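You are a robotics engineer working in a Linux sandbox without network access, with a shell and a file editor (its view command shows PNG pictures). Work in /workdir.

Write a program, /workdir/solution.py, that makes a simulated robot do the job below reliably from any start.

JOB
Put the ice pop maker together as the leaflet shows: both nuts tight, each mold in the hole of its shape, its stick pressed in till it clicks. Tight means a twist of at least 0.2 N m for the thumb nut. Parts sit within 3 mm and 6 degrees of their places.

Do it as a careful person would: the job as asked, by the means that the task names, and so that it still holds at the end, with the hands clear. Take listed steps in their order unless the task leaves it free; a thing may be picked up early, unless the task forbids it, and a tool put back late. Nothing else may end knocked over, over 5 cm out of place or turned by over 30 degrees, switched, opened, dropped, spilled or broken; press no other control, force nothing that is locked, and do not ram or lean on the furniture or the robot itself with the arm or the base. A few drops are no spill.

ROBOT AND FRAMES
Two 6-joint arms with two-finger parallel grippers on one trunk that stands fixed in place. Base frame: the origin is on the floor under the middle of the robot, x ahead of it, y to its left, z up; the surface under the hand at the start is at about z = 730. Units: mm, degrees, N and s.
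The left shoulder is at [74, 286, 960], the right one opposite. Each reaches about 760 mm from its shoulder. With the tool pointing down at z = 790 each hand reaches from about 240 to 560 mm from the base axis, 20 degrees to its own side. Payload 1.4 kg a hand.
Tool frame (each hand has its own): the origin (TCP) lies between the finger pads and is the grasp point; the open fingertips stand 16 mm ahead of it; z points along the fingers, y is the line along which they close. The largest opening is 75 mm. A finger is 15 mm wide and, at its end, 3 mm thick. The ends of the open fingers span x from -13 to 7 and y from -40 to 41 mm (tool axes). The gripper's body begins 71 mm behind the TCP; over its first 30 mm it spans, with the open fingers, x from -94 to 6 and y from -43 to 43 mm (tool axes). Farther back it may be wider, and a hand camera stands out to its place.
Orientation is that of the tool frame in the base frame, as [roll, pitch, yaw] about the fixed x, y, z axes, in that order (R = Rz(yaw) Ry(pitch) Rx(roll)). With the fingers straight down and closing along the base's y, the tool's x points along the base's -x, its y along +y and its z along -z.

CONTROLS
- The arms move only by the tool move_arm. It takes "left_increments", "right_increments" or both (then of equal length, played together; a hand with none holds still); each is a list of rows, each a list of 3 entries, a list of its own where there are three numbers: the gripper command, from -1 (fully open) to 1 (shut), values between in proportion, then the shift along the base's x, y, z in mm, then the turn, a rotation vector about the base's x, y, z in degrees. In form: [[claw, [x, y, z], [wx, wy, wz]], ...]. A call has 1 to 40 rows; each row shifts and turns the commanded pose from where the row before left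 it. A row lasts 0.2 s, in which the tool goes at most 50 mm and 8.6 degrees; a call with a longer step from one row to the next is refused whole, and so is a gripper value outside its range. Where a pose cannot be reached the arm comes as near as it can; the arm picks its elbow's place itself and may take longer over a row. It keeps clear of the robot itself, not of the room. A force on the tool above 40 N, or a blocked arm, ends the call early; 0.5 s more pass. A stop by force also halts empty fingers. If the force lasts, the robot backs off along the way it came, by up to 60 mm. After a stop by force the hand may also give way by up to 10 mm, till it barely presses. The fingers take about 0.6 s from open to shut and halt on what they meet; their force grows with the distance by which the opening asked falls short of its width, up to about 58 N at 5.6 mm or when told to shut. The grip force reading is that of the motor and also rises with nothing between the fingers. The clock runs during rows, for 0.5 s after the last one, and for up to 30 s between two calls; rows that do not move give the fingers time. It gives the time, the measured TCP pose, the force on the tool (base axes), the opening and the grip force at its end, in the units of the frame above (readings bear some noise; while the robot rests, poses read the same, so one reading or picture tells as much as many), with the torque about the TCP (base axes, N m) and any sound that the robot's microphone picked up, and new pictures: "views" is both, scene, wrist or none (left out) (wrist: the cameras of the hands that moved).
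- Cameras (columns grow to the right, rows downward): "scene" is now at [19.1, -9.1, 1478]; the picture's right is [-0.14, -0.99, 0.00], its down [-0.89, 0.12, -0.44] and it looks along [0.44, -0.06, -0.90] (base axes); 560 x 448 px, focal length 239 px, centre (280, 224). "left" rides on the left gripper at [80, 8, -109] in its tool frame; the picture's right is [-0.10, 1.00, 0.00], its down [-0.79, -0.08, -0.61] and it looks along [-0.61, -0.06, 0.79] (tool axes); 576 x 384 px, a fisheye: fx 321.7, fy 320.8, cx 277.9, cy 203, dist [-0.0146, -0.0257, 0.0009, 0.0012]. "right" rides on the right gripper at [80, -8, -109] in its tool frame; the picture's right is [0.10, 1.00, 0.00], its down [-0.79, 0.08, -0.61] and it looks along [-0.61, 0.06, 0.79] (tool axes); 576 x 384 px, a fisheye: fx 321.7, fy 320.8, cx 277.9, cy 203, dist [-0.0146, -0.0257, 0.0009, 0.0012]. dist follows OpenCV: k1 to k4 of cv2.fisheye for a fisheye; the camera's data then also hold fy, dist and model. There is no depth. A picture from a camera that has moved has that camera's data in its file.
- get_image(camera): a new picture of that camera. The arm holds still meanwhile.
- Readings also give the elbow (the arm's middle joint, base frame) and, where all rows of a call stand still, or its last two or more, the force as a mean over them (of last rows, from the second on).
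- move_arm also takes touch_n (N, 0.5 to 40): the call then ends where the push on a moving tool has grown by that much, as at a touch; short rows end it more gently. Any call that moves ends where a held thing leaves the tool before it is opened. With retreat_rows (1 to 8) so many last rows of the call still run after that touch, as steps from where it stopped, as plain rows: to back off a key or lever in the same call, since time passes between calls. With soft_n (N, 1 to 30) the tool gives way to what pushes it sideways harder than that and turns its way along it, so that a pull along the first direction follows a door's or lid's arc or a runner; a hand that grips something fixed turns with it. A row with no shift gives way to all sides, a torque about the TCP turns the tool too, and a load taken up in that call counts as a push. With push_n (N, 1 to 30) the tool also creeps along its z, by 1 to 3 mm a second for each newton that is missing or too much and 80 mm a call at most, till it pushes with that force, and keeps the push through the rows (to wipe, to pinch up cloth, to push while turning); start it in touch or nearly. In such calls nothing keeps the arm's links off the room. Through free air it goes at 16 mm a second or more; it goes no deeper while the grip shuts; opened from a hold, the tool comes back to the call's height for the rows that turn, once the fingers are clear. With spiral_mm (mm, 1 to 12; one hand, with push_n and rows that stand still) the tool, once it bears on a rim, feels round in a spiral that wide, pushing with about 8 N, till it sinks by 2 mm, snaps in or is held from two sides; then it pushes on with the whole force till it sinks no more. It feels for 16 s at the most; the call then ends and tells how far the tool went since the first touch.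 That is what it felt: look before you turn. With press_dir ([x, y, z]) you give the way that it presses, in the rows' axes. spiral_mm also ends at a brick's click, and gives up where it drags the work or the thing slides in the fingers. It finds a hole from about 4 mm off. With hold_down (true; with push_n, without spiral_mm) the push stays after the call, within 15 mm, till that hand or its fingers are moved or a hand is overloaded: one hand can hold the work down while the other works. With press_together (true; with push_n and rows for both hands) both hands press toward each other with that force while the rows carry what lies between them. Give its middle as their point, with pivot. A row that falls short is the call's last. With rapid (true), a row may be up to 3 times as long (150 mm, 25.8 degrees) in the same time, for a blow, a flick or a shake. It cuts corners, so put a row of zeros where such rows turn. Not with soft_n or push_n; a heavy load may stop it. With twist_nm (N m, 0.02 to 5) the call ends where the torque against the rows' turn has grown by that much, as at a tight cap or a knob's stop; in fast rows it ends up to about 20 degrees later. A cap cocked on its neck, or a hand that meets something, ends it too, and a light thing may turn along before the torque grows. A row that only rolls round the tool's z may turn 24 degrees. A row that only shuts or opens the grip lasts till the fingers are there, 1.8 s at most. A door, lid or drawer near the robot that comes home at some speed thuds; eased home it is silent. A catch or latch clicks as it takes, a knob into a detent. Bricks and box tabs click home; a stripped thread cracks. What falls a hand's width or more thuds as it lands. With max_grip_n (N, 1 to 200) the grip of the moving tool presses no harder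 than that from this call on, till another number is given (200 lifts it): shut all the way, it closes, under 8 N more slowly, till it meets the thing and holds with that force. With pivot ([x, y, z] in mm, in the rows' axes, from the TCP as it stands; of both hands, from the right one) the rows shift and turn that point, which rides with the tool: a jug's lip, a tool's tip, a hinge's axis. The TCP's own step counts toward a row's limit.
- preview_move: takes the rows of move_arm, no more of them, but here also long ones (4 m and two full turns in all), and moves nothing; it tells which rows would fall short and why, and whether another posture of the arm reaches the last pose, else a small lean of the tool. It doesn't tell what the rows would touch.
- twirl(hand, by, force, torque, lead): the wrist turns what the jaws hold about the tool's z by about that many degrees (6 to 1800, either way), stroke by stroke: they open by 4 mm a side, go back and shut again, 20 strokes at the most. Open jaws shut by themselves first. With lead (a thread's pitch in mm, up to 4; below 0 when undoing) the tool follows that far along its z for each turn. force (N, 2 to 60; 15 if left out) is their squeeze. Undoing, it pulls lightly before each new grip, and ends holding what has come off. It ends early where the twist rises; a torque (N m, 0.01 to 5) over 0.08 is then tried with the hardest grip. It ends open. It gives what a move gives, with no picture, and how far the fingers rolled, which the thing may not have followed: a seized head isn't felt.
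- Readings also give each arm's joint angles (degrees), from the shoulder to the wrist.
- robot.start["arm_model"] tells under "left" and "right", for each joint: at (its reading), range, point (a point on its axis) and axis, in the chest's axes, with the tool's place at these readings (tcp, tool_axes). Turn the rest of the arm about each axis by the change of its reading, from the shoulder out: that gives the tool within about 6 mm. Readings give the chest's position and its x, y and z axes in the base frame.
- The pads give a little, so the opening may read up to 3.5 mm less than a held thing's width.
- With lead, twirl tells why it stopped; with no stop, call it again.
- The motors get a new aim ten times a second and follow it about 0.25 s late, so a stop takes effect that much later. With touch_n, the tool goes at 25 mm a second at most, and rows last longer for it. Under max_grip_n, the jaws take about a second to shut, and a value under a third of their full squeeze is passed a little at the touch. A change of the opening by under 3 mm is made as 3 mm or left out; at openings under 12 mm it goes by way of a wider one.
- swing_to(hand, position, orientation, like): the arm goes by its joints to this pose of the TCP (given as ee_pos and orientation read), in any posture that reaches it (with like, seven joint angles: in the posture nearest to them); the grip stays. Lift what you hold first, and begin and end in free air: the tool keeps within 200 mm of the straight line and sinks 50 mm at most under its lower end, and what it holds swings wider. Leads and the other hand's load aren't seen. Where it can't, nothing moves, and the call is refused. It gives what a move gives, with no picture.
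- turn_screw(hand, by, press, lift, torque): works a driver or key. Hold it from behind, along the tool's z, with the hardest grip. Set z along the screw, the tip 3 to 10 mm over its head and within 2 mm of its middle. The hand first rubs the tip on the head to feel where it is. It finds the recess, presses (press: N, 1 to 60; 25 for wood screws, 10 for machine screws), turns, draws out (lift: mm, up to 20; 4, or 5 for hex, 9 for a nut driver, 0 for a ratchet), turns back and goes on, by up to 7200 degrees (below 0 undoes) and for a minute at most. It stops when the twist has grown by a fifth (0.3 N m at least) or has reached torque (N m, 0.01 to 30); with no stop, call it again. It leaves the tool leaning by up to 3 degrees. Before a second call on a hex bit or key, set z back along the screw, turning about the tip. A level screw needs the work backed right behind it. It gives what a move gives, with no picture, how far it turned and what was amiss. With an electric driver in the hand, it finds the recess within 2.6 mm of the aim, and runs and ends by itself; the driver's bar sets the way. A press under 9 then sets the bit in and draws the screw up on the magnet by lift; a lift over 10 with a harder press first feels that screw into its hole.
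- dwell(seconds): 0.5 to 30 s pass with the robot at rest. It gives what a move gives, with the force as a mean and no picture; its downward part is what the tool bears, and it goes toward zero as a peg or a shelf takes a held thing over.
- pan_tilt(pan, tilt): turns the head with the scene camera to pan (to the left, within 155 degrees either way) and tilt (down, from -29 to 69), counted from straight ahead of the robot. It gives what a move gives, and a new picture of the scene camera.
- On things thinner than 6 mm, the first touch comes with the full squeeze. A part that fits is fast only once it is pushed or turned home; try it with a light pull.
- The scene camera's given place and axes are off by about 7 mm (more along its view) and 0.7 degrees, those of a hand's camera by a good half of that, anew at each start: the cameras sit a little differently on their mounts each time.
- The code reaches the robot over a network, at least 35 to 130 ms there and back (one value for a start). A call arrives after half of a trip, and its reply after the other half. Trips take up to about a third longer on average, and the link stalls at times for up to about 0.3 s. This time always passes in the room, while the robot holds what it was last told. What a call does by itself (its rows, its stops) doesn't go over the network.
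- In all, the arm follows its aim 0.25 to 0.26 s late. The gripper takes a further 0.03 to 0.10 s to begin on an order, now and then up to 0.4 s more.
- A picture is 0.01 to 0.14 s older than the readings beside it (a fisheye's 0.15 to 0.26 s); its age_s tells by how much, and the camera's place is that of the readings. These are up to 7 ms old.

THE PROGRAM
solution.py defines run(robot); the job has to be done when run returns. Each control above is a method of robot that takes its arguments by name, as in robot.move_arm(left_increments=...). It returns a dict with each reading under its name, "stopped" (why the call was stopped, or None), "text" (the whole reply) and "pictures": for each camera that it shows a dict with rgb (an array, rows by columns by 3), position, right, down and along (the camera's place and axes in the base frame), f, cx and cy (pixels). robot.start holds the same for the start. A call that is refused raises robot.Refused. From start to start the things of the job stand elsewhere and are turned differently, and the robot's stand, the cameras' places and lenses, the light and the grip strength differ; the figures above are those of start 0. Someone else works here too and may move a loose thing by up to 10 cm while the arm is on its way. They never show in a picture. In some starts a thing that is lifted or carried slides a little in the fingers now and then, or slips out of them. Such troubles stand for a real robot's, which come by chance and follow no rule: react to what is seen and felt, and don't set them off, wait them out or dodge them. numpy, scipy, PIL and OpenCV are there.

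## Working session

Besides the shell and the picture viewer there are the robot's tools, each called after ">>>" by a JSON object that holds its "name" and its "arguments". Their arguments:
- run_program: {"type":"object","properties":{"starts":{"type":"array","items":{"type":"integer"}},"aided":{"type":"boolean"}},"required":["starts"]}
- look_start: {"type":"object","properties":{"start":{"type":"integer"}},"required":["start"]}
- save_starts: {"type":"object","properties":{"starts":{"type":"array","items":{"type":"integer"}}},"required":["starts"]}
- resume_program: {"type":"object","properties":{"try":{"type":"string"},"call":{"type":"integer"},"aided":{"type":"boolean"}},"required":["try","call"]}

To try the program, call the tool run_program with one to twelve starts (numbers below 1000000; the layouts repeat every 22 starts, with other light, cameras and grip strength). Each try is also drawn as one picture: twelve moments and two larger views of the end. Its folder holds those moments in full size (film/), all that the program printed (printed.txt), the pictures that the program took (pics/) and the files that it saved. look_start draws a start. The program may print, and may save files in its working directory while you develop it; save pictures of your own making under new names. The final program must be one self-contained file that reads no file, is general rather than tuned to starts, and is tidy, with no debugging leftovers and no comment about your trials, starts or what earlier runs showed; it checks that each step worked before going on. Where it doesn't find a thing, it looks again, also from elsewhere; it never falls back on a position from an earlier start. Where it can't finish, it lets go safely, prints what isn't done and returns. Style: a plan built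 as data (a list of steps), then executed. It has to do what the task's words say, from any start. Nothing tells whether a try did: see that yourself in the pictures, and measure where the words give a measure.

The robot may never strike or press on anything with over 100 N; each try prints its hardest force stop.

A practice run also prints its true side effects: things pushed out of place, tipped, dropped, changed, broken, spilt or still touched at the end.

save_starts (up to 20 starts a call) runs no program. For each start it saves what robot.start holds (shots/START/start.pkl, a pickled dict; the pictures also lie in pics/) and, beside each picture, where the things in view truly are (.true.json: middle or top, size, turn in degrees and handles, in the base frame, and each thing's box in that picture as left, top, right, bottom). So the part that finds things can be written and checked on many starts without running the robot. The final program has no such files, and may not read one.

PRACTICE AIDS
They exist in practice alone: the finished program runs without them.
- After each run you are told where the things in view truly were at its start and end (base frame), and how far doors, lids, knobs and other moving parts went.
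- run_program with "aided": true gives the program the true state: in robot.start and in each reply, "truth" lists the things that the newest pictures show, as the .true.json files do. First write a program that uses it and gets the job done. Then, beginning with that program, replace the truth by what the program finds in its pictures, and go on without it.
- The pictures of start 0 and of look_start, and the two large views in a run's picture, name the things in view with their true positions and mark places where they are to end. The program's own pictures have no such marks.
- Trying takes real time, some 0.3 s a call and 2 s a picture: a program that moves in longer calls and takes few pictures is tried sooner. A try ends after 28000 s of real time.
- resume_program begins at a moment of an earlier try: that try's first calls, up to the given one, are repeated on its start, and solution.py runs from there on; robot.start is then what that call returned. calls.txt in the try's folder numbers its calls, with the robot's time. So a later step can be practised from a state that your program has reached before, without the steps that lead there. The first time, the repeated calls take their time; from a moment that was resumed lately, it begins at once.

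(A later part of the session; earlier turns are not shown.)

```bash
cd /workdir; cat src/l_handling.py src/m_fitting.py
```

```text
# ------------------------------------------------------------------ taking, carrying and letting go

GRIP_FORCE = {"base": 50, "stand": 50, "plate": 200, "nut": 40, "mold": 25, "stick": 50}
NUDGED = np.array([1.5, 1.5, 0.3, 0.5, 0.5, 2.5])


class Handler(Surveyor):
    """Takes things and moves them."""

    whim = 0.0

    def confirm(self, body, hand):
        """Looks at a thing that is about to be taken, and makes sure that it is where it was."""
        world, before = self.world, body.T
        world.loosen([body], NUDGED)
        pictures = self.look(hand)
        if body.support < 0.5 and not body.arm:
            world.refit(pictures, body)
            body.doubted |= body.evidence > 20 and body.support < 0.4
        self.expect_no_surprise()
        if body.kind == "nut" and not body.arm and world.turn_up(pictures, body):
            raise Failure("the nut lies the other way up")
        if norm(gap(before, body.T)[0]) > 10 or angle(before[:3, 2], body.T[:3, 2]) > 8:
            raise Failure(f"the {body.kind} has moved")

    def widest(self, body, hand, local, least):
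        """The widest opening from the least up with which the fingers have room on their way in."""
        openings = np.minimum(least + np.array([14, 9, 4, 0]), FULL_OPEN)
        space = Space(self.world, hand, [body])
        room = np.min([space.room(np.tile(backed(body.T @ local, distance), (4, 1, 1)), openings)
                       for distance in (0, 15, 32, STAND_OFF)], 0)
        return openings[np.minimum(room, (openings - least) / 2 + 4.5).argmax()]

    def reach(self, body, hand, local, opening):
        """Brings the open fingers round a thing, to a pose in its frame."""
        self.openings[hand] = opening
        self.travel(hand, backed(body.T @ local, STAND_OFF), alone=not body.arm)
        self.confirm(body, hand)
        self.slide(hand, backed(body.T @ local, 32))
        self.settle(hand, backed(body.T @ local, 26), 1.5, 1.0, 1)
        self.slide(hand, body.T @ local, pace=5)
        self.settle(hand, body.T @ local, 1.5, 1.2, 4)
        if norm(gap(self.arms[hand].T, body.T @ local)[0]) > 3.5:
            self.world.loosen([body], 2 * NUDGED)
            raise Failure(f"the {hand} hand does not get to the {body.kind}")

    def pinch(self, body, hold):
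        """Brings the fingers round a thing and shuts them on it."""
        local, least = hold.askew or (hold.T, hold.width + AJAR)
        self.reach(body, hold.hand, local, self.widest(body, hold.hand, local, least))
        self.open_to(hold.hand, 0, max_grip_n=GRIP_FORCE[family(body.kind)])
        if not max(hold.width - 5, 0.8) < self.arms[hold.hand].opening < hold.width + 3.5:
            body.doubted = not body.arm
            raise Failure(f"the {body.kind} is not between the fingers")

    def note_held(self, body, hold):
        """Takes in that the fingers have shut on a thing, which centres it and turns it flat to them."""
        world, arm = self.world, self.arms[hold.hand]
        T, axes, pad = arm.T @ invert(hold.T), arm.T[:3, :3], apply(arm.T, PAD)
        if hold.askew:
            world.put(body, T, np.array([2.5, 1, 2.5, 3, 6, 3]), arm, axes, pad)
        else:
            world.pass_to(body, arm)
            world.loosen([body], np.array([0.4, 3, 0.4, 3, 1.5, 3]), axes, pad)
            world.tie(body, T, arm, np.array([4, 0.3, 4, 0.8, 6, 0.8]), axes, pad)

    def check_hold(self, body):
        """Makes sure by a picture how a thing lies in the fingers."""
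        self.look(body.arm.hand)
        self.expect_no_surprise()

    def take(self, body, hold):
        self.pinch(body, hold)
        self.note_held(body, hold)
        start, body.home = self.arms[hold.hand].T, None
        first = unit(hold.exit[0]) * min(norm(hold.exit[0]), 7)
        for by in along([first, *hold.exit], 30):
            self.slide(hold.hand, shifted(start, by), pace=7, rest=0)
        self.check_hold(body)

    def let_go(self, hand):
        """Opens the fingers and draws them back."""
        arm = self.arms[hand]
        self.world.jolt(arm)
        if arm.load:
            self.world.pass_to(arm.load, None)
        self.open_to(hand, arm.opening + AJAR + 2)
        self.slide(hand, backed(arm.T, 50), pace=8)

    def hand_over(self, body, leg):
        giver = body.arm.hand
        self.travel(giver, leg.T @ invert(body.grip))
        self.check_hold(body)
        self.pinch(body, leg.next)
        self.note_held(body, leg.next)
        self.let_go(giver)
        self.world.jolt(body.arm)
        self.park(giver)
        self.check_hold(body)

    def put_down(self, body, T):
        """Sets a held thing down on a flat place."""
        hand = body.arm.hand
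        self.travel(hand, shifted(T, 30 * Z) @ invert(body.grip))
        self.look(hand)
        self.line_up(body, shifted(T, 6 * Z), 3)
        self.lower(hand, body.T[2, 3] - T[2, 3] + 3)
        self.let_go(hand)
        rest = shifted(T, (body.T[:3, 3] - T[:3, 3]) * (1, 1, 0))
        self.world.put(body, rest, np.array([3, 3, 1, 1, 1, 4] if T[2, 2] > 0.99 else [4, 4, 3, 6, 6, 6]))
        self.look(hand)

    def lay_aside(self, body):
        """Frees the hand that holds a thing, by putting the thing wherever it can rest."""
        planner = Planner(self.world, body)
        for leans in (RESTS[family(body.kind)][:1], RESTS[family(body.kind)]):
            T = planner.shelf(planner.held(), leans=leans)
            if T is not None:
                return self.put_down(body, T)
        raise Failure(f"there is no place to put the {body.kind} down")

    def fetch(self, bodies, seat):
        """Gets one of some parts into a hand that can seat it; gives the part and its pose in the seat."""
        bodies = [body for body in bodies if body.arm] or bodies
        for _ in range(5):
            legs = [(body, Planner(self.world, body, self.whim).leg(seat)) for body in bodies]
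            body, leg = min(legs, key=lambda each: each[1].cost if each[1] else np.inf)
            if not leg:
                if body.arm:
                    self.lay_aside(body)
                break
            bodies = [body]
            if not body.arm:
                self.take(body, leg.hold)
            if leg.to == "seat":
                return body, leg.T
            if leg.to == "over":
                self.hand_over(body, leg)
            else:
                self.put_down(body, leg.T)
        raise Failure(f"no way is found to bring the {bodies[0].kind} to its place")

    def withdraw(self, hand):
        """Gets a hand out of a tight spot, back along its fingers or upward."""
        arm, space = self.arms[hand], Space(self.world, hand)
        load = arm.load and (arm.load.shape, arm.load.grip)
        if not load and self.openings[hand] == 0:
            self.relax(hand)
            self.open_to(hand, arm.opening + AJAR + 5)
        if space.room([arm.T], load=load)[0] > 12:
            return
        ways = [np.array(between(arm.T, shifted(arm.T, length * way), 10, 9))
                for length in (50, 90) for way in ((Z,) if load else (-arm.T[:3, 2], Z))]
        ways = [way for way in ways if arm.solve(way)[1].min() > 1]
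        if ways:
            rooms = [space.room(way, load=load) for way in ways]
            self.slide(hand, ways[np.argmax([min(room[-1], 15) + 3 * room.min() for room in rooms])][-1], pace=7)

    def off_by(self, body, T, level):
        """How far a thing lies sideways from where it would be at pose T, from its underside up to a level."""
        low, high = body.shape.solids[0].low, body.shape.solids[0].high
        corners = block((low[0], high[0]), (low[1], high[1]), (0, level)) * (0.85, 0.5, 1)
        return norm((apply(body.T, corners) - apply(T, corners))[:, :2]).max()

    def line_up(self, body, T, within, level=0.0, tries=6):
        """Brings a held thing to T, until it lies no more than so far to the side or meets something below."""
        hand = body.arm.hand
        while tries > 0:
            above = max(body.T[2, 3] - T[2, 3] - 12, 0)
            self.slide(hand, shifted(T, above * Z) @ invert(body.grip), pace=6)
            tries -= 0.25 if above else 1
            if self.strain(hand) > 7 or self.off_by(body, T, level) < within and abs(body.T[2, 3] - T[2, 3]) < 2:
                break

    def lower(self, hand, depth):
        """Aims the tool so much lower, less by what it presses on something already."""
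        depth -= max(self.strain(hand) - 4, 0)
        self.steer(hand, [shifted(self.aims[hand], -depth * Z)], 3, 9)
# ------------------------------------------------------------------ fitting the parts

SEATED = np.array([0.6, 0.6, 0.4, 0.6, 0.6, 1.5])
NUT_OPENING, TIGHT = 40.0, 0.33


class Fitter(Handler):
    """Puts parts into their seats, screws them on and presses them home."""

    def wiggle(self, hand, radius):
        aim = self.aims[hand]
        circle = rot(Z, np.arange(0, 720, 60)) @ X * radius
        self.steer(hand, [shifted(aim, by) for by in circle] + [aim], 8, 8)

    def insert(self, body, seat, T):
        """Lowers a held part into its seat, past each rim on the way, and keeps hold of it."""
        hand = body.arm.hand

        def over(height):
            return shifted(seat.parent.T @ T, height * Z)

        def height():
            return body.centre[2] - apply(over(0), body.shape.centre)[2]

        self.travel(hand, over(seat.gates[0][0] + 14) @ invert(body.grip))
        for gate, play in seat.gates:
            for attempt in range(6):
                if attempt or height() > gate + 20:
                    self.line_up(body, over(gate + 9), 2)
                self.check_hold(body)
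                astray = CHANCE.normal(size=3) * (1, 1, 0) * 0.35 * attempt
                self.line_up(body, shifted(over(gate + 3), astray), play, seat.gates[0][0] - gate)
                self.lower(hand, min(10, gate + 4))
                if height() > gate - 2.5:
                    self.wiggle(hand, 5)
                if height() < gate - 2.5:
                    break
                self.world.jolt(body.arm)
                self.world.loosen([seat.parent], SEATED)
                self.lower(hand, -10)
            else:
                raise Failure(f"the {body.kind} does not go in")
        if gate > 9:
            self.line_up(body, over(4), 2, tries=1)
        if height() > 1:
            self.lower(hand, min(height(), 6) + 4)
        if height() > 3 and family(body.kind) != "stick":
            self.wiggle(hand, 5)

    def set_in(self, body, seat, T):
        """Puts a held part into its seat, lets go of it and makes sure that it sits there."""
        world, hand = self.world, body.arm.hand
        self.insert(body, seat, T)
        self.lower(hand, 0)
        self.let_go(hand)
        world.loosen([body], np.array([1, 1, 1.5, 1.5, 1.5, 1.5]))
        world.shake(0.5)
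        self.look(hand)
        self.expect_no_surprise()
        if not sits(body, seat, 2 if seat.parent.kind == "rack" else 1):
            raise Failure(f"the {body.kind} does not sit in its place")
        if family(body.kind) != "stick":
            T = seat.parent.T @ T
            world.tie(body, T, seat.parent, SEATED, T[:3, :3], T[:3, 3])

    def twist_nut(self, hand, stand, degrees, press=0.0, **options):
        """Turns the tool clockwise about a stud, pressing down by so much for all but the last of the way."""
        T, turns = self.arms[hand].T, np.linspace(0, degrees, 1 + math.ceil(degrees / 8))[1:]
        about = stand.T @ turned(np.zeros(3), -turns) @ invert(stand.T)
        sunk = press * (turns < degrees - 20)
        return self.follow(hand, shifted(about @ T, -sunk[:, None] * Z), 8.5, **options)

    def start_nut(self, nut, seat):
        """Sets a held nut on its stud and gives it the first turn."""
        hand, stand = nut.arm.hand, seat.parent
        poses = sweep(self.world, hand, stand)
        self.insert(nut, seat, turned(NUT_STARTS * Z, azimuth((invert(stand.T) @ poses[1] @ nut.grip)[:3, 0])))
        self.twist_nut(hand, stand, 4 * len(poses) - 12, twist_nm=0.2)
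        self.lower(hand, 0)
        self.world.jolt(nut.arm)
        self.world.pass_to(nut, None)
        self.world.put(nut, stand.T @ pose(at=NUT_STARTS * Z), SEATED)

    def regrip_nut(self, hand, poses, index, force):
        """Opens the fingers round a nut, rolls them to one of the poses of the sweep and shuts them again."""
        arm = self.arms[hand]
        self.open_to(hand, NUT_OPENING)
        now = (poses[:, :3, 0] @ arm.T[:3, 0]).argmax()
        way = np.linspace(now, index, 1 + math.ceil(abs(now - index) / 4)).round().astype(int)
        self.follow(hand, poses[way], 20, rapid=True)
        self.settle(hand, poses[index], 1.5, 1.5, 2)
        self.open_to(hand, 0, max_grip_n=force)
        if not 21 < arm.opening < 30:
            raise Failure("the nut is not between the fingers")

    def tighten(self, hand, stand, poses):
        """Turns a nut on in small steps with a hard grip; tells whether the twist has risen far enough."""
        self.regrip_nut(hand, poses, max(len(poses) // 2 - 10, 0), 200)
        torques = [0.0]
        while len(torques) < 24 and min(torques[-2:]) < TIGHT and torques[-1] < TIGHT + 0.09:
            self.twist_nut(hand, stand, 3)
            torques.append(self.reply[hand + "_torque"][2])
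        self.relax(hand)
        return np.sort(torques)[-3:].mean() > TIGHT - 0.05

    def screw_down(self, nut, seat, hand):
        """Turns a nut that sits on its stud, stroke by stroke, until it is tight."""
        world, arm, stand = self.world, self.arms[hand], seat.parent
        poses = sweep(world, hand, stand)
        if norm(arm.T[:3, 3] - poses[0, :3, 3]) > 10:
            self.reach(nut, hand, invert(nut.T) @ poses[0], NUT_OPENING)
        for _ in range(10 + 900 // len(poses)):
            self.regrip_nut(hand, poses, 0, 15)
            if self.twist_nut(hand, stand, 4 * len(poses) - 8, 3, twist_nm=0.15):
                continue
            self.open_to(hand, NUT_OPENING)
            world.shake()
            world.put(nut, stand.T @ pose(at=(NUT_ENDS + 1.5) * Z), np.array([1, 1, 2.5, 1, 1, 1]))
            self.look(hand)
            poses = sweep(world, hand, stand)
            if apply(invert(stand.T), nut.T[:3, 3])[2] < NUT_ENDS + 3 and self.tighten(hand, stand, poses):
                self.let_go(hand)
                world.shake(2)
                self.look(hand)
                return
        raise Failure("the nut does not come tight")

    def pressing(self, body, sites, force):
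        """The best hand, pose in a thing's frame and opening with which the fingertips bear on one of some sites."""
        options, tips = [], block((-4.5, 5.8), (0,), FINGERTIP[2:])
        for (point, axis, opening, cost), side, lean in itertools.product(sites, (1, -1), range(-40, 41, 5)):
            along_fingers = rot(axis, lean) @ -Z
            R = np.c_[np.cross(side * axis, along_fingers), side * axis, along_fingers]
            lowest = min(tips @ R.T, key=lambda tip: tip[2]) if lean else R @ FINGERTIP
            options.append((pose(R, point - lowest), opening, cost + (lean / 40) ** 2))
        every = Grasps(*map(np.array, zip(*options)))
        poses, best = body.T @ every.poses, (np.inf,)
        for hand in HANDS:
            space = Space(self.world, hand, [body], alone=True)
            costs = hardship(space, [backed(poses, distance) for distance in (0, 25, STAND_OFF)], every.widths)
            q, strained = space.arm.solve(poses)[0], straining(hand, poses, force)
            costs += every.costs + norm(strained - q) / 15 + self.whim * CHANCE.random(len(costs))
            costs[joints(hand, links(hand, strained)[0])[1] < 3] = np.inf
            if costs.min() < best[0]:
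                best = costs.min(), hand, every.poses[costs.argmin()], every.widths[costs.argmin()]
        if len(best) == 1:
            raise Failure(f"no hand can press on the {body.kind}")
        return best[1:]

    def press(self, body, sites, way, forces):
        """Pushes on a thing with the fingertips, ever harder till it clicks; gives the last force."""
        hand, local, opening = self.pressing(body, sites, forces[-1] * way)
        world, arm, snaps = self.world, self.arms[hand], self.snaps
        self.reach(body, hand, shifted(local, 4 * Z), opening)
        self.lower(hand, 7)
        start, touch = self.aims[hand], arm.T
        for force in forces:
            through = self.steer(hand, [links(hand, straining(hand, start, force * way))[0]], 7, 2, 2)
            if self.snaps > snaps or not through or norm(gap(touch, arm.T)[0]) > 16:
                break
        self.steer(hand, [start], 20, 5)
        self.slide(hand, backed(arm.T, STAND_OFF), pace=8)
        world.jolt(arm)
        world.shake(2)
        if family(body.kind) == "stick":
            world.loosen([body], np.array([0.5, 0.5, 2, 1, 1, 1]))
        self.look(hand)
        return force

    def press_home(self, stick, seat):
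        """Pushes on a stick's cap at both sides of the handle, and a little inward lest the assembly tip."""
        plate, snaps = self.world.one("plate"), self.snaps
        inward = -plate.T[:3, 1] * np.sign(apply(invert(plate.T), stick.centre)[1])
        sites = [((CAP + 4) * Z, X, 27, 0), ((CAP + 4) * Z, Y, 17, 1)]
        force = self.press(stick, sites, unit(0.2 * inward - Z), (8, 14, 20, 25, 30, 34, 37))
        if self.snaps == snaps and (misfit(stick, seat)[1] > 0.8 or force < 30):
            raise Failure(f"the {stick.kind} does not click")

    def straighten(self):
        """Presses the plate level again, if the stands have rocked in their sockets and stuck there."""
        base, plate = self.world.one("base"), built_in(self.world, "plate", "top")
        for ends in ((1, -1), (1,), (-1,), ()):
            rise = plate.T[:3, 1] @ base.T[:3, 2]
            if abs(rise) < 2.2 * RAD:
                return
            sites = [(np.array([end * 112, 25 * np.sign(rise), PLATE_TOP]), axis, 3, 0)
                     for end in ends for axis in rot(Z, range(0, 180, 30)) @ X]
            if sites:
                self.press(plate, sites, -Z, (8, 16, 22))
        raise Failure("the plate does not lie level")
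```

```bash
cd /workdir; cat src/h_survey.py src/n_job.py src/o_run.py; cat dev/hooks.py dev/xall.py
```

```text
# ------------------------------------------------------------------ the survey of the table

STANDING = np.array([6, 6, 0.3, 0.05, 0.05, 2])
COUNTS = {"plate": 1, **{kind: 2 for kind in sorted(PARTS, key=lambda kind: family(kind) != "mold")}}


def lattice(low, high, height, step=25):
    return block(np.arange(low[0], high[0], step), np.arange(low[1], high[1], step), (height,))


class Surveyor(Rig):
    """Finds the things on the table, and finds them again."""

    @contextlib.contextmanager
    def aloft(self, height):
        """Keeps the arms so far over the table, clear of things that are not yet found."""
        self.world.floor = TABLE + height
        try:
            yield
        finally:
            self.world.floor = TABLE

    def find_furniture(self):
        world, picture = self.world, self.overview()
        for body in [body for body in world.bodies if body.kind != "platform"]:
            world.remove(body)
        finder = Finder(world, [picture])

        def find(kind, around, reach, turns=12):
            T, _, share = finder.level(kind, around, reach, turns)
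            if share < 0.4:
                raise Failure(f"the {kind} is not seen")
            finder.paint(world.add(kind, T, STANDING * (1, 1, 10 if kind == "plate" else 1, 1, 1, 1)))
            return T[:3, 3]

        base = find("base", pose(rot(Z, 90), (450, 0, TABLE)), (220, 300))
        rack = find("rack", pose(at=base + (-50, -300, 0)), 130)
        board = find("board", pose(at=base + (-50, 300, 0)), 130)
        find("plate", pose(at=board + 20 * Z), 130)
        find("leaflet", pose(at=(rack + board) / 2 + 190 * X), 40, 5)
        world.fit([picture], world.bodies)
        world.table = np.array([rack[:2] - (190, 240), board[:2] + (200, 240)])
        return picture

    def free_of_things(self, points):
        for body in self.world.bodies:
            points = points[body.shape.distance(apply(invert(body.T), points), 5) > 4]
        return points

    def box(self, centre=np.zeros(3), reach=1000):
        """The corners of the room over the table within reach of a point."""
        low, high = self.world.table
        return (np.r_[np.maximum(centre[:2] - reach, low - 40), TABLE],
                np.r_[np.minimum(centre[:2] + reach, high + 40), TABLE + 170])

    def survey(self, *_):
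        world = self.world
        for hand in HANDS:
            self.open_to(hand, FULL_OPEN)
        pictures = [self.find_furniture()]
        rack, board = world.one("rack").T, world.one("board").T
        left = lattice(board[:2, 3] - (150, 170), board[:2, 3] + (140, 30), TABLE + 60)
        right = self.free_of_things(lattice(rack[:2, 3] - (205, 140), rack[:2, 3] + (140, 190), TABLE + 25))
        roof = apply(rack, np.repeat(RACK_HOLES, 4, 0) + 20 * Z)
        with self.aloft(125):
            pictures += self.scan("left", left, 4)
            pictures += self.scan("right", np.vstack([right, roof]), 6)
        self.collect(pictures, *self.box())
        unsure = [body for body in world.all("stick") if body.evidence < 200]
        if self.missing() or unsure:
            hidden = sum(in_sight(world, each.tool, right) for each in pictures[1:]) < 2
            pictures += self.scan("right", right[hidden | (CHANCE.random(len(right)) < 0.2)], 4, pictures, 170, 78)
            for body in unsure:
                world.remove(body)
            self.collect(pictures, *self.box())
        self.review()

    def missing(self):
        return [kind for kind, count in COUNTS.items() if len(self.world.all(kind)) < count]

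    def adopt(self, kind, T, pictures):
        body = self.world.add(kind, T, np.array([2, 2, 2, 2, 2, 4.0]))
        self.world.fit(pictures, [body], current=False)
        if kind == "nut":
            self.world.turn_up(pictures, body)
        return body

    def collect(self, pictures, low, high, former=()):
        """Adds the missing parts that the pictures show within a box, or where such a part was before."""
        world = self.world
        for picture in pictures:
            world.aim(picture)
        finder = Finder(world, pictures)
        holders = [world.one("rack").T @ pose(rot(Z, 90), (x, -80, BOARD_TOP)) for x in (0, 95)]
        for kind in self.missing():
            likely = [body.T for body in former if body.kind == kind] + holders * (kind == "stand")
            while kind in self.missing():
                finder.tune(kind)
                found = [finder.judge(kind, T) for T in likely]
                if kind != "stand" or not any(merit for _, merit in found):
                    found.append(finder.loose(kind, low, high))
                T, merit = max(found, key=lambda each: each[1])
                if not merit:
                    break
                finder.paint(self.adopt(kind, T, pictures))

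    def comb(self, centre, reach, most, height):
        """Pictures of a stretch of the table from several sides."""
        points = self.free_of_things(lattice(*self.box(centre, reach), TABLE + 30, min(reach / 6, 40)))
        pictures = []
        with self.aloft(height):
            for hand in HANDS:
                own = points[SIDE[hand] * points[:, 1] < 60]
                if len(own) > 0.3 * len(points):
                    pictures += self.scan(hand, own, most, flattest=60 if height > 100 else 78)
        return pictures

    def find_again(self, body):
        """Looks for a thing around the place where it was, ever more widely."""
        world = self.world
        riders = world.built() if body.kind == "base" else []
        if body.home or riders:
            world.shake(6)
        pictures = [self.overview()] + self.comb(body.centre, 120, 3, 125)
        world.fit(pictures, [body], current=False)
        if body.support > 0.55 and body.evidence > 40:
            body.doubted = False
        elif body.kind in COUNTS:
            world.remove(body)
            self.collect(pictures, *self.box(body.centre, 260), [body])
        else:
            T, _, share = Finder(world, pictures, [body]).level(body.kind, body.T, 130, 40)
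            if share < 0.4:
                raise Failure(f"the {body.kind} is not seen")
            for other in riders:
                other.T = T @ invert(body.T) @ other.T
            body.T, body.doubted = T, False
            world.loosen([body] + riders, STANDING)
            world.fit(pictures, [body] + riders, current=False)

    def review(self):
        """Finds again whatever is in doubt, and searches the whole table for what is missing."""
        for _ in range(8):
            doubted = [body for body in self.world.bodies if body.doubted and not body.arm]
            if doubted:
                self.find_again(max(doubted, key=lambda body: body.shape.radius))
        pictures = []
        for height in (125, 50):
            if self.missing():
                pictures += [self.overview()] + self.comb(np.zeros(3), 1000, 5, height)
                self.collect(pictures, *self.box())

    def expect_no_surprise(self):
        for body in self.world.bodies:
            if body.doubted:
                raise Failure(f"the {body.kind} is not where it was")
# ------------------------------------------------------------------ the job

# Steps of one stage may be taken in any order; a stage begins when the one before it is done.
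Step = collections.namedtuple("Step", "stage action kind where", defaults=["", ""])
PLAN = [
    Step(0, "survey"),
    Step(1, "draw_near", "base"),
    Step(2, "stand_up", "sticks"),
    *[Step(3, "place", "stand", where) for where in ("left", "right")],
    Step(4, "place", "plate", "top"),
    *[Step(5, "screw", "nut", where) for where in ("right", "left")],
    *[Step(6, "place", form + " mold", where) for where in ("far", "near") for form in FORMS],
    *[Step(7, "plug", form + " stick", where) for where in ("far", "near") for form in FORMS],
    Step(8, "inspect"),
]
ATTEMPTS, WITHIN_REACH = 7, 440.0


class Job(Fitter):
    """The actions of the plan, and its execution."""

    done = ()

    def pull_for(self, base):
        """The shift that brings the base's sockets to where a hand reaches down on them, and the one that needs it."""
        space = Space(self.world, "left", [base], alone=True)
        space.floor -= 50
        farthest_pull = min(self.world.table[0, 0] + 70 - base.T[0, 3], 0)
        shifts = block(np.arange(0, farthest_pull - 1, -10), (0, -15, 15, 30, 45), (0,))
        sockets = apply(base.T, block((STUD_X, -STUD_X), (0,), (0,))) + shifts[:, None]
        beyond = np.min([norm((sockets - foot)[..., :2]) for foot in ARM_FOOT.values()], 0) - WITHIN_REACH
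        beyond = np.maximum(beyond, sockets[..., 0] - WITHIN_REACH).clip(0)
        rooms = np.array([space.piece_room(base.shape, shifted(base.T, along([by], 20))).min() for by in shifts])
        costs = 4 * beyond.max(1) + norm(shifts * (0.5, 1, 0)) + 8 * (min(rooms[0], 20) - rooms).clip(0)
        best = costs.argmin() if costs[0] - costs.min() > 35 else 0
        return shifts[best], sockets[0, beyond[0].argmax()]

    def drag(self, base, socket, by):
        """Slides the base along the table by one of its sockets."""
        every, holds = grasps_of(base.kind), []
        poses = base.T @ every.poses
        stages = [poses, backed(poses, STAND_OFF), shifted(poses, by / 2), backed(shifted(poses, by), 50),
                  shifted(poses, by)]
        for hand in HANDS:
            costs = hardship(Space(self.world, hand, [base], alone=True), stages, every.widths + AJAR)
            costs += every.costs + poses[:, 2, 2] + norm(poses[:, :3, 3] - socket) / 100
            costs += self.whim * CHANCE.random(len(costs))
            holds += [Hold(hand, every.poses[i], every.widths[i], costs[i]) for i in best_of(costs, poses, 1)]
        if not holds:
            raise Failure("no hand reaches the base")
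        hold = min(holds, key=lambda hold: hold.cost)
        hand, arm = hold.hand, self.arms[hold.hand]
        self.pinch(base, hold)
        start = arm.T
        for pace in (6, 3):
            self.slide(hand, shifted(start, by), pace)
        base.T = twist(np.concatenate(gap(start, arm.T)) * LEVEL, start[:3, 3]) @ base.T
        self.world.loosen([base], np.array([2, 2, 0.1, 0.05, 0.05, 3]), about=arm.T[:3, 3])
        self.relax(hand)
        self.let_go(hand)
        self.look(hand)
        self.expect_no_surprise()

    def draw_near(self, kind, _):
        base = self.world.one(kind)
        for _ in range(3):
            by, socket = self.pull_for(base)
            if not by.any():
                break
            self.drag(base, socket, by)

    def stand_up(self, *_):
        """Stands those sticks in the rack that no hand could get at once the assembly is in the way."""
        world = self.world
        for stick in [stick for stick in world.all("stick") if stick.arm or stick.T[2, 2] < 0.9]:
            if not stick.arm:
                gone = [body for body in world.bodies if body.kind in COUNTS]
                assembly = world.add("assembly", world.one("base").T, np.zeros(6))
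                planner = Planner(world, stick, without=gone)
                exits = list(planner.exits())
                later = exits and min([hold.cost for hold in planner.first_holds(exits)] + [np.inf]) < 9
                world.remove(assembly)
                if later:
                    continue
            for seat in rack_seats(world):
                if Planner(world, stick).leg(seat):
                    self.set_in(stick, seat, self.fetch([stick], seat)[1])
                    break

    def occupant(self, kind, where):
        """The part that is in a place, if there is one."""
        bodies = self.world.all(kind)
        if all(body.home != where for body in bodies):
            with contextlib.suppress(Failure):
                seat = seat_of(self.world, kind, where)
                for body in [body for body in bodies if not body.home and not body.arm and sits(body, seat)][:1]:
                    body.home = where
        return next((body for body in bodies if body.home == where), None)

    def spares(self, kind):
        bodies = [body for body in self.world.all(kind) if not body.home]
        if not bodies:
            raise Failure(f"no {kind} is found")
        return bodies

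    def place(self, kind, where):
        if kind.split()[0] in FORMS and not any(arm.load for arm in self.arms.values()):
            self.straighten()
        seat, body = seat_of(self.world, kind, where), self.occupant(kind, where)
        if not body:
            body, T = self.fetch(self.spares(kind), seat)
            self.set_in(body, seat, T)
            body.home = where
        return body, seat

    def screw(self, kind, where):
        seat, nut = seat_of(self.world, kind, where), self.occupant(kind, where)
        if nut:
            hand = max(HANDS, key=lambda hand: len(sweep(self.world, hand, seat.parent)))
        else:
            nut, _ = self.fetch(self.spares(kind), seat)
            hand = nut.arm.hand
            self.start_nut(nut, seat)
            nut.home = where
        self.screw_down(nut, seat, hand)

    def plug(self, kind, where):
        self.press_home(*self.place(kind, where))

    def inspect(self, *_):
        """Looks the assembly over from both sides, and makes sure that every part is still in its place."""
        world = self.world
        world.shake()
        points = apply(world.one("plate").T, block(np.linspace(-120, 120, 7), (-43, 43), (25,)))
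        for hand in HANDS:
            self.scan(hand, points, 2, flattest=70)
        self.expect_no_surprise()
        self.straighten()
        for body in world.built():
            if body.kind.split()[0] in FORMS and not sits(body, seat_of(world, body.kind, body.home), 1.5):
                body.home = None
                raise Failure(f"a {body.kind} has come out of its place")
        for hand in HANDS:
            self.park(hand)

    def recover(self, keep):
        """Gets the hands clear, puts down what they hold unless it is to be kept, and looks round."""
        for _ in range(4):
            try:
                for hand in HANDS:
                    self.withdraw(hand)
                for body in [arm.load for arm in self.arms.values() if arm.load]:
                    if body.doubted or not keep:
                        self.lay_aside(body)
                self.review()
                return
            except Failure as failure:
                print("While recovering:", failure)

    def attempt(self, step, count):
        """Tries a step; tells whether it worked."""
        self.whim = 0.5 * count
        try:
            getattr(self, step.action)(step.kind, step.where)
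            return True
        except Failure as failure:
            print(f"{describe(step)}, attempt {count + 1}: {failure}")
            self.recover(keep=count % 3 < 2 and count + 1 < ATTEMPTS)
            return False

    def execute(self, plan):
        """Takes the steps stage by stage, a failed one again after the others; gives those that are not done."""
        counts, step = collections.Counter(), None
        while True:
            self.done = [each for each in self.done if not each.where or self.occupant(each.kind, each.where)]
            left = [each for each in plan if each not in self.done]
            ready = [each for each in left if each.stage == left[0].stage and counts[each] < ATTEMPTS]
            if not ready:
                return left
            if step not in ready or not any(arm.load for arm in self.arms.values()):
                step = min(ready, key=lambda each: counts[each] // 2)
            if self.attempt(step, counts[step]):
                self.done.append(step)
            counts[step] += 1

    def finish(self):
        self.recover(keep=False)
        for hand in HANDS:
            with contextlib.suppress(Failure):
                self.park(hand)


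def describe(step):
    return " ".join(word for word in (step.action.replace("_", " "), step.where, step.kind) if word)
def run(robot):
    job = Job(robot)
    left = job.execute(PLAN)
    if left:
        job.finish()
        print("Not done:", "; ".join(describe(step) for step in left))
    else:
        print("The ice pop maker is assembled.")
# ---- development hooks (not part of the final program)
import pickle as _pickle, time as _time, io as _io, os as _os, traceback as _tb
np.set_printoptions(precision=2,suppress=True,linewidth=170)
_NAMED={**{'S:'+k:v for k,v in SHAPES.items()}}
class _P(_pickle.Pickler):
    def persistent_id(s,o):
        if isinstance(o,type) and globals().get(o.__name__) is o and o.__module__==World.__module__: return 'C:'+o.__name__
        if isinstance(o,Shape): return [k for k,v in _NAMED.items() if v is o][0]
        if isinstance(o,_Robot): return 'R'
    def reducer_override(s,o):
        t=type(o)
        if globals().get(t.__name__) is t and t.__module__==World.__module__ and not isinstance(o,(Shape,tuple)):
            return object.__new__,(t,),o.__dict__
        return NotImplemented
class _U(_pickle.Unpickler):
    def persistent_load(s,k): return None if k=='R' else globals()[k[2:]] if k[0]=='C' else _NAMED[k]
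def _dump(o,f):
    d=o.__dict__.get('done') if isinstance(o,Job) else None
    if d: o.done=[PLAN.index(x) for x in d]
    _P(open(f,'wb')).dump(o)
    if d: o.done=d
def _load(f):
    o=_U(open(f,'rb')).load()
    if isinstance(o,Job): o.done=[PLAN[i] for i in o.done]
    return o
class _Robot:
    def __init__(s,r,n=0):
        s.r=r;s.start=r.start;s.Refused=r.Refused;s.n=n;s.f=open('log.pkl','wb');s.put('start',{},r.start);s.t=0
    def put(s,name,k,o):
        o=dict(o);o['pictures']={c:dict(p,rgb=cv2.imencode('.png',p['rgb'])[1]) for c,p in (o.get('pictures') or {}).items()}
        _pickle.dump((s.n,name,k,o),s.f);s.f.flush()
    def __getattr__(s,name):
        def f(**k):
            o=getattr(s.r,name)(**k);s.n+=1;s.put(name,k,o);s.t=o.get('time',s.t)
            if o.get('stopped'): print(f'  [{s.n}] stopped:',o['stopped'])
            if o.get('heard'): print(f'  [{s.n}] heard:',o['heard'],[o.get(h+'_wrist_force') for h in HANDS if h+'_increments' in k])
            for key in o:
                if 'out of reach' in key: print(f'  [{s.n}]',key,o[key])
            return o
        return f
def brief(b): return f'{b.kind} {b.centre.round(1)} z{b.T[:3,2].round(2)} x{b.T[:3,0].round(2)} sup {b.support:.2f}/{b.evidence:.0f}'
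def overlay(w,c,sc=1.5,crop=None):
    im=cv2.resize(c.rgb[...,::-1].clip(0,255).astype(np.uint8),None,fx=sc,fy=sc,interpolation=cv2.INTER_CUBIC)
    for b in w.bodies:
        e=Edges(c,b.shape,b.T,[(o.shape,o.T) for o in w.bodies if o is not b])
        for u,k in zip((c.pixels(apply(b.T,b.shape.points[e.index]))+.5)*sc-.5,e.by_colour): cv2.circle(im,tuple((u*16).astype(int).tolist()),14,(255,0,255) if k else (0,0,0),-1,cv2.LINE_AA,4)
    if crop is not None: im=im[int(crop[1]*sc):int(crop[3]*sc),int(crop[0]*sc):int(crop[2]*sc)]
    return im[::-1,::-1].copy() if c.name!='scene' else im
_look=Rig.look
def _look2(self,hand):
    _os.makedirs('w',exist_ok=True)
    pic=self.snap(hand);_dump((self.world,{}),f'w/{self.robot.n}_before.pkl')
    self.snap=lambda h:pic
    try: r=_look(self,hand)
    finally: del self.snap
    _dump(self.world,f'w/{self.robot.n}.pkl')
    low=[f'{b.kind} {b.support:.2f}/{b.evidence:.0f}{"?" if b.doubted else ""}' for b in self.world.bodies if b.doubted or b.support<.35 and b.evidence>(25 if b.kind in PARTS else 150)]
    if low: print(f'  [{self.robot.n}] low',low)
    return r
Rig.look=_look2
def _tilt(T): return round(math.degrees(math.acos(np.clip(-T[2,2],-1,1))))
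def _trace(cls,name,before=None,after=None):
    f=getattr(cls,name)
    def g(s,*a,**k):
        if before: print(f'  [{s.robot.n}] {name}',before(s,*a,**k))
        r=f(s,*a,**k)
        if after: print(f'  [{s.robot.n}] {name} ->',after(s,r,*a,**k))
        return r
    setattr(cls,name,g)
def _hold(b,h): return f'{b.kind} at {b.centre.round()} {h.hand} w{h.width:.0f} z{apply(h.T,PAD)[2]:.0f} t{_tilt(b.T@h.T)} c{h.cost:.1f}{" askew" if h.askew else ""} exit {h.exit and np.round(h.exit[-1])}'
_trace(Job,'pinch',lambda s,b,h:_hold(b,h),lambda s,r,b,h:f'opening {s.arms[h.hand].opening}')
_trace(Job,'take',None,lambda s,r,b,h:f'sup {b.support:.2f}/{b.evidence:.0f} off plan {np.concatenate(gap(invert(h.T),b.grip)).round(1)}')
_trace(Job,'hand_over',lambda s,b,l:apply(l.T,b.shape.centre).round(),lambda s,r,b,l:f'sup {b.support:.2f}/{b.evidence:.0f} off plan {np.concatenate(gap(invert(l.next.T),b.grip)).round(1)}')
_trace(Job,'put_down',lambda s,b,T:f'{b.kind} {T[:3,3].round()} {T[:3,2].round(1)}',lambda s,r,b,T:brief(b))
_trace(Job,'insert',lambda s,b,seat,T:f't{_tilt(seat.parent.T@T@invert(b.grip))}',lambda s,r,b,seat,T:np.round(misfit(b,seat),1))
_trace(Job,'set_in',None,lambda s,r,b,seat,T:f'{np.round(misfit(b,seat),1)} sup {b.support:.2f}/{b.evidence:.0f}')
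_trace(Job,'wiggle',lambda s,h,r:s.reply[h+'_wrist_force'])
_trace(Job,'find_again',lambda s,b:brief(b))
_trace(Job,'adopt',None,lambda s,r,*a:brief(r)+(f' bore {r.bore:.1f}' if r.kind=='nut' else ''))
_trace(Job,'drag',lambda s,b,k,by:by,lambda s,r,b,*a:brief(b))
_trace(Job,'pressing',None,lambda s,r,b,si,f:f'{r[0]} t{_tilt(b.T@r[1])} w{r[2]}')
_trace(Job,'press_home',None,lambda s,r,b,seat:f'{np.round(misfit(b,seat),1)}')
_trace(Job,'tighten',lambda s,h,st,p:f'sweep {len(p)}',lambda s,r,*a:r)
_attempt=Job.attempt
def _attempt2(s,step,count):
    checkpoint(s,f'{describe(step)} #{count}');r=_attempt(s,step,count)
    if not r: s.fails=s.__dict__.get('fails',0)+1
    if s.__dict__.get('fails',0)>MAXFAILS: raise RuntimeError('too many failures')
    return r
Job.attempt=_attempt2
MAXFAILS=14
def carry_on(job,stop=99):
    left=job.execute([s for s in PLAN if s.stage<=stop])
    if left: job.finish()
    checkpoint(job,'end');say('left',[describe(s) for s in left][:3],'fails',job.__dict__.get('fails',0),'t',job.robot.t)
def checkpoint(job,tag=''):
    _os.makedirs('w',exist_ok=True);_dump(job,f'w/job{job.robot.n}.pkl');print(f'== [{job.robot.n}] t={job.robot.t} cpu={_time.process_time():.0f} {tag}')
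def resumed(robot,folder,n):
    job=_load(f'/workdir/runs/{folder}/w/job{n}.pkl');job.robot=_Robot(robot,n);return job
def rep(job,h,tag=''):
    o=job.reply;a=job.arms[h];s,r=gap(a.reading,job.aims[h])
    print(f'[{job.robot.n}]',tag,h,'T',a.T[:3,3],'lag',s,r,'F',o[h+'_wrist_force'],o[h+'_torque'],'w',o[h+'_gripper_width'],o[h+'_grip_force'])
import sys as _sys
def quiet():
    _sys.stdout=open('out.txt','w',buffering=1)
def say(*a): print(*a);print(*a,file=_sys.__stdout__ if False else _OUT)
_OUT=_sys.stdout
def guarded(f):
    def run(robot):
        global _OUT
        _OUT=_sys.stdout;quiet()
        try: f(robot)
        except Exception: print(_tb.format_exc());say(_tb.format_exc()[-200:])
        finally: _sys.stdout=_OUT
    return run
@guarded
def run(robot):
    carry_on(Job(_Robot(robot)))
```

```bash
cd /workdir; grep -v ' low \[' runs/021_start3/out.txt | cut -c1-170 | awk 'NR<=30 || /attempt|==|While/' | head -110
```

```text
== [0] t=0 cpu=1 survey #0
  [26] adopt -> round mold [452.5 193.8 782.3] z[0.   0.01 1.  ] x[ 0.03  1.   -0.01] sup 0.69/594
  [26] adopt -> round mold [429.4 111.7 782.5] z[0. 0. 1.] x[-0.81  0.58 -0.  ] sup 0.73/597
  [26] adopt -> square mold [542.4 131.7 782.2] z[0. 0. 1.] x[-0.01 -1.    0.  ] sup 0.74/627
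  [26] adopt -> square mold [542.3 193.6 782.1] z[0.   0.01 1.  ] x[ 1. -0. -0.] sup 0.75/455
  [26] adopt -> flat mold [632.6 194.  781.5] z[0.01 0.   1.  ] x[-1.    0.    0.01] sup 0.73/476
  [26] adopt -> flat mold [632.6 131.9 781.8] z[0. 0. 1.] x[-1.    0.01  0.  ] sup 0.74/497
  [26] adopt -> stand [ 542.3 -455.9  781.3] z[-0. -0.  1.] x[-0.  1.  0.] sup 0.75/343
  [26] adopt -> stand [ 637.6 -456.   781. ] z[-0.01 -0.    1.  ] x[0. 1. 0.] sup 0.70/203
  [26] adopt -> nut [ 416.  -343.8  747.4] z[ 0.03 -0.01  1.  ] x[-0.96 -0.27  0.02] sup 0.81/150 bore 2.8
  [26] adopt -> nut [ 386.  -480.3  743.7] z[-0.35 -0.04  0.94] x[-0.94  0.05 -0.35] sup 0.83/137 bore 2.7
  [26] adopt -> round stick [ 467.4 -360.6  799.5] z[-0.   -0.01  1.  ] x[0.01 1.   0.01] sup 0.78/421
  [26] adopt -> round stick [ 473.  -446.3  761.4] z[ 0.11  0.95 -0.28] x[-0.    0.28  0.96] sup 0.79/482
  [26] adopt -> square stick [ 360.1 -280.5  752.8] z[-0.08 -0.94 -0.32] x[ 1.   -0.09  0.  ] sup 0.84/461
  [26] adopt -> square stick [ 617.5 -360.9  799.8] z[-0.02  0.    1.  ] x[ 0.02  1.   -0.  ] sup 0.72/263
  [26] adopt -> flat stick [ 542.4 -360.8  799.7] z[-0.01  0.    1.  ] x[ 0.  1. -0.] sup 0.78/310
  [26] adopt -> flat stick [ 544.8 -293.1  754.1] z[ 0.13 -0.97 -0.22] x[ 0.97  0.18 -0.18] sup 0.62/83
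  [34] adopt -> flat stick [ 543.2 -294.5  757.5] z[ 0.27 -0.85 -0.45] x[-0.96 -0.27 -0.05] sup 0.56/156
== [34] t=107.5 cpu=33 draw near base #0
  [34] drag [-140.    0.    0.]
  [34] pinch base at [565. -66. 748.] right w21 z32 t15 c0.7 exit None
  [44] pinch -> opening 20.7
  [50] drag -> base [445.3 -75.2 747.6] z[0.01 0.   1.  ] x[ 0.08  1.   -0.  ] sup 0.88/338
  [50] drag [-30.   0.   0.]
  [50] pinch base at [445. -75. 748.] right w21 z32 t0 c2.1 exit None
  [58] pinch -> opening 20.7
  [64] drag -> base [437.3 -78.5 747.4] z[0. 0. 1.] x[ 0.13  0.99 -0.  ] sup 0.89/349
  [64] drag [-20.  15.   0.]
  [64] pinch base at [437. -78. 747.] right w21 z32 t0 c2.1 exit None
  [72] pinch -> opening 20.7
== [78] t=181.6 cpu=35 stand up sticks #0
== [78] t=181.6 cpu=43 place left stand #0
== [106] t=235.2 cpu=47 place right stand #0
== [131] t=277.0 cpu=49 place top plate #0
== [158] t=322.1 cpu=51 screw right nut #0
== [237] t=537.4 cpu=72 screw left nut #0
== [467] t=961.8 cpu=100 place far round mold #0
== [495] t=1015.7 cpu=104 place far square mold #0
== [523] t=1064.8 cpu=106 place far flat mold #0
== [557] t=1119.3 cpu=109 place near round mold #0
== [587] t=1166.9 cpu=111 place near square mold #0
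== [618] t=1212.7 cpu=113 place near flat mold #0
== [649] t=1259.9 cpu=114 plug far round stick #0
== [716] t=1377.0 cpu=125 plug far square stick #0
== [755] t=1445.0 cpu=134 plug far flat stick #0
plug far flat stick, attempt 1: the flat stick does not go in
== [854] t=1600.9 cpu=138 plug far flat stick #1
plug far flat stick, attempt 2: the flat mold is not where it was
== [919] t=1773.2 cpu=164 place far flat mold #1
place far flat mold, attempt 2: no flat mold is found
== [965] t=1901.6 cpu=182 place far flat mold #2
place far flat mold, attempt 3: no flat mold is found
While recovering: there is no place to put the flat stick down
While recovering: there is no place to put the flat stick down
While recovering: there is no place to put the flat stick down
While recovering: there is no place to put the flat stick down
== [965] t=1901.6 cpu=183 place far flat mold #3
place far flat mold, attempt 4: no flat mold is found
While recovering: there is no place to put the flat stick down
While recovering: there is no place to put the flat stick down
While recovering: there is no place to put the flat stick down
While recovering: there is no place to put the flat stick down
== [965] t=1901.6 cpu=184 place far flat mold #4
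place far flat mold, attempt 5: no flat mold is found
While recovering: there is no place to put the flat stick down
While recovering: there is no place to put the flat stick down
While recovering: there is no place to put the flat stick down
While recovering: there is no place to put the flat stick down
== [965] t=1901.6 cpu=185 place far flat mold #5
place far flat mold, attempt 6: no flat mold is found
While recovering: there is no place to put the flat stick down
While recovering: there is no place to put the flat stick down
While recovering: there is no place to put the flat stick down
While recovering: there is no place to put the flat stick down
== [965] t=1901.6 cpu=186 place far flat mold #6
place far flat mold, attempt 7: no flat mold is found
While recovering: there is no place to put the flat stick down
While recovering: there is no place to put the flat stick down
While recovering: there is no place to put the flat stick down
While recovering: there is no place to put the flat stick down
While recovering: there is no place to put the flat stick down
While recovering: there is no place to put the flat stick down
While recovering: there is no place to put the flat stick down
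While recovering: there is no place to put the flat stick down
== [966] t=1919.5 cpu=187 end
```

```bash
cd /workdir; grep -v ' low \[' runs/021_start9/out.txt | cut -c1-170 | sed -n '/plug far round/,$p' | head -110
```

```text
== [584] t=1160.3 cpu=103 plug far round stick #0
  [584] pinch round stick at [ 494. -279.  800.] right w11 z82 t15 c0.4 exit [ 0.  0. 70.]
  [593] pinch -> opening 11.2
  [598] take -> sup 0.65/63 off plan [ 0.5  3.  -0.9 -1.5  0.1 -0.3]
  [598] insert t15
  [617] insert -> [1.1 1.6 0.3]
  [621] set_in -> [1.1 3.1 0.9] sup 0.86/74
  [621] pressing -> right t9 w27.0
  [633] heard: snap [[3.4, -0.1, 20.9]]
  [636] press_home -> [1.  0.8 0.3]
== [636] t=1254.5 cpu=113 plug far square stick #0
  [636] pinch square stick at [ 419. -279.  800.] right w11 z82 t30 c0.4 exit [ 0.  0. 70.]
  [644] pinch -> opening 11.2
  [649] take -> sup 0.83/88 off plan [-0.9  1.8 -0.3 -0.7 -0.5 -0.1]
  [649] insert t29
  [669] insert -> [0.3 1.5 0.4]
  [673] set_in -> [0.8 1.2 0.6] sup 0.84/60
  [673] pressing -> right t10 w27.0
  [684] heard: snap [[4.7, 1.5, 18.1]]
  [687] press_home -> [0.3 1.  1.1]
== [687] t=1332.1 cpu=117 plug far flat stick #0
  [687] pinch flat stick at [ 568. -279.  800.] right w21 z98 t31 c1.3 exit [ 0.  0. 70.]
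  [697] pinch -> opening 21.0
  [702] take -> sup 0.76/119 off plan [-0.9  0.8  0.6 -0.8 -0.2 -0.7]
  [702] insert t30
  [726] wiggle [-0.6, -1.4, 3.5]
  [730] wiggle [-0.4, 0.0, 4.7]
  [737] wiggle [-1.2, -1.4, 4.0]
  [746] wiggle [0.1, -0.7, 5.9]
  [755] wiggle [-1.5, -1.1, 4.6]
  [761] wiggle [-1.4, -1.0, 4.9]
  [769] wiggle [-2.6, -2.3, 3.3]
plug far flat stick, attempt 1: the flat stick does not go in
== [772] t=1457.1 cpu=121 plug far flat stick #1
  [772] insert t35
  [789] wiggle [0.7, 0.4, 0.9]
  [793] wiggle [-1.0, -1.5, 2.0]
  [800] wiggle [-1.1, -0.6, 2.1]
  [808] wiggle [-2.6, -1.2, 3.2]
  [816] wiggle [-0.7, -1.2, 4.4]
  [825] wiggle [-0.8, -1.7, 2.1]
  [833] wiggle [1.4, 0.6, 4.8]
plug far flat stick, attempt 2: the flat stick does not go in
== [836] t=1553.0 cpu=122 plug far flat stick #2
  [836] insert t36
  [841] wiggle [0.0, -1.4, 3.1]
  [847] wiggle [0.6, -1.6, 4.6]
  [853] wiggle [1.4, -0.4, 4.6]
  [859] wiggle [-0.6, -2.2, 3.5]
  [865] wiggle [1.2, -0.6, 5.1]
  [871] wiggle [-1.8, -2.9, 3.1]
plug far flat stick, attempt 3: the flat stick does not go in
While recovering: there is no place to put the flat stick down
While recovering: there is no place to put the flat stick down
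While recovering: there is no place to put the flat stick down
While recovering: there is no place to put the flat stick down
== [873] t=1615.4 cpu=125 plug far flat stick #3
  [873] insert t36
  [878] wiggle [-2.5, -2.8, 1.8]
  [884] wiggle [0.5, -0.2, 4.6]
  [890] wiggle [2.2, 1.0, 5.7]
  [897] wiggle [-1.3, -3.4, 2.5]
  [903] wiggle [0.3, -1.5, 3.4]
  [910] wiggle [-0.4, -3.8, 4.2]
plug far flat stick, attempt 4: the flat stick does not go in
== [912] t=1681.7 cpu=126 plug far flat stick #4
  [912] insert t36
  [917] wiggle [-0.6, -2.1, 3.1]
  [923] wiggle [-1.4, -2.1, 1.8]
  [929] wiggle [0.0, -2.1, 2.7]
  [935] wiggle [0.8, -0.2, 4.4]
  [941] wiggle [1.3, 0.1, 5.0]
  [947] wiggle [1.1, 0.0, 4.6]
plug far flat stick, attempt 5: the flat stick does not go in
== [949] t=1743.6 cpu=127 plug far flat stick #5
  [949] insert t36
  [953] wiggle [0.4, -1.1, 5.0]
  [959] wiggle [0.1, -1.3, 3.6]
  [965] wiggle [2.0, 0.3, 4.5]
  [971] wiggle [-1.4, -2.0, 1.5]
  [978] wiggle [-2.0, -3.3, 3.4]
  [984] wiggle [0.0, -1.5, 2.8]
plug far flat stick, attempt 6: the flat stick does not go in
While recovering: there is no place to put the flat stick down
While recovering: there is no place to put the flat stick down
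While recovering: there is no place to put the flat stick down
While recovering: there is no place to put the flat stick down
== [986] t=1805.8 cpu=130 plug far flat stick #6
  [986] insert t36
  [990] wiggle [2.2, -0.4, 5.4]
  [996] wiggle [-2.5, -2.1, 1.1]
  [1003] wiggle [-1.2, -3.4, 1.7]
  [1010] wiggle [-2.1, -2.7, 2.1]
  [1016] wiggle [0.8, -0.1, 4.4]
  [1022] wiggle [0.2, -0.2, 2.3]
plug far flat stick, attempt 7: the flat stick does not go in
While recovering: there is no place to put the flat stick down
While recovering: there is no place to put the flat stick down
While recovering: there is no place to put the flat stick down
While recovering: there is no place to put the flat stick down
== [1024] t=1871.1 cpu=133 plug near round stick #0
  [1024] pinch round stick at [ 436. -392.  762.] right w3 z24 t58 c2.3 exit [-25. -43.  59.]
plug near round stick, attempt 1: the square stick is not where it was
  [1027] find_again square stick [ 568.7 -354.   799.9] z[-0.01  0.    1.  ] x[ 0.  1. -0.] sup 0.05/30
  [1036] find_again round stick [ 436.4 -391.7  761.8] z[ 0.8   0.53 -0.29] x[0.24 0.17 0.96] sup 0.00/48
  [1045] adopt -> round stick [ 427.1 -367.9  762.2] z[ 0.72  0.65 -0.25] x[-0.29  0.61  0.74] sup 0.70/42
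== [1045] t=1944.2 cpu=148 plug near round stick #1
  [1045] pinch round stick at [ 427. -368.  762.] right w3 z8 t54 c6.5 askew exit [-19. -72.  59.]
plug near round stick, attempt 2: the right hand does not get to the round stick
== [1056] t=1983.6 cpu=161 plug near round stick #2
```

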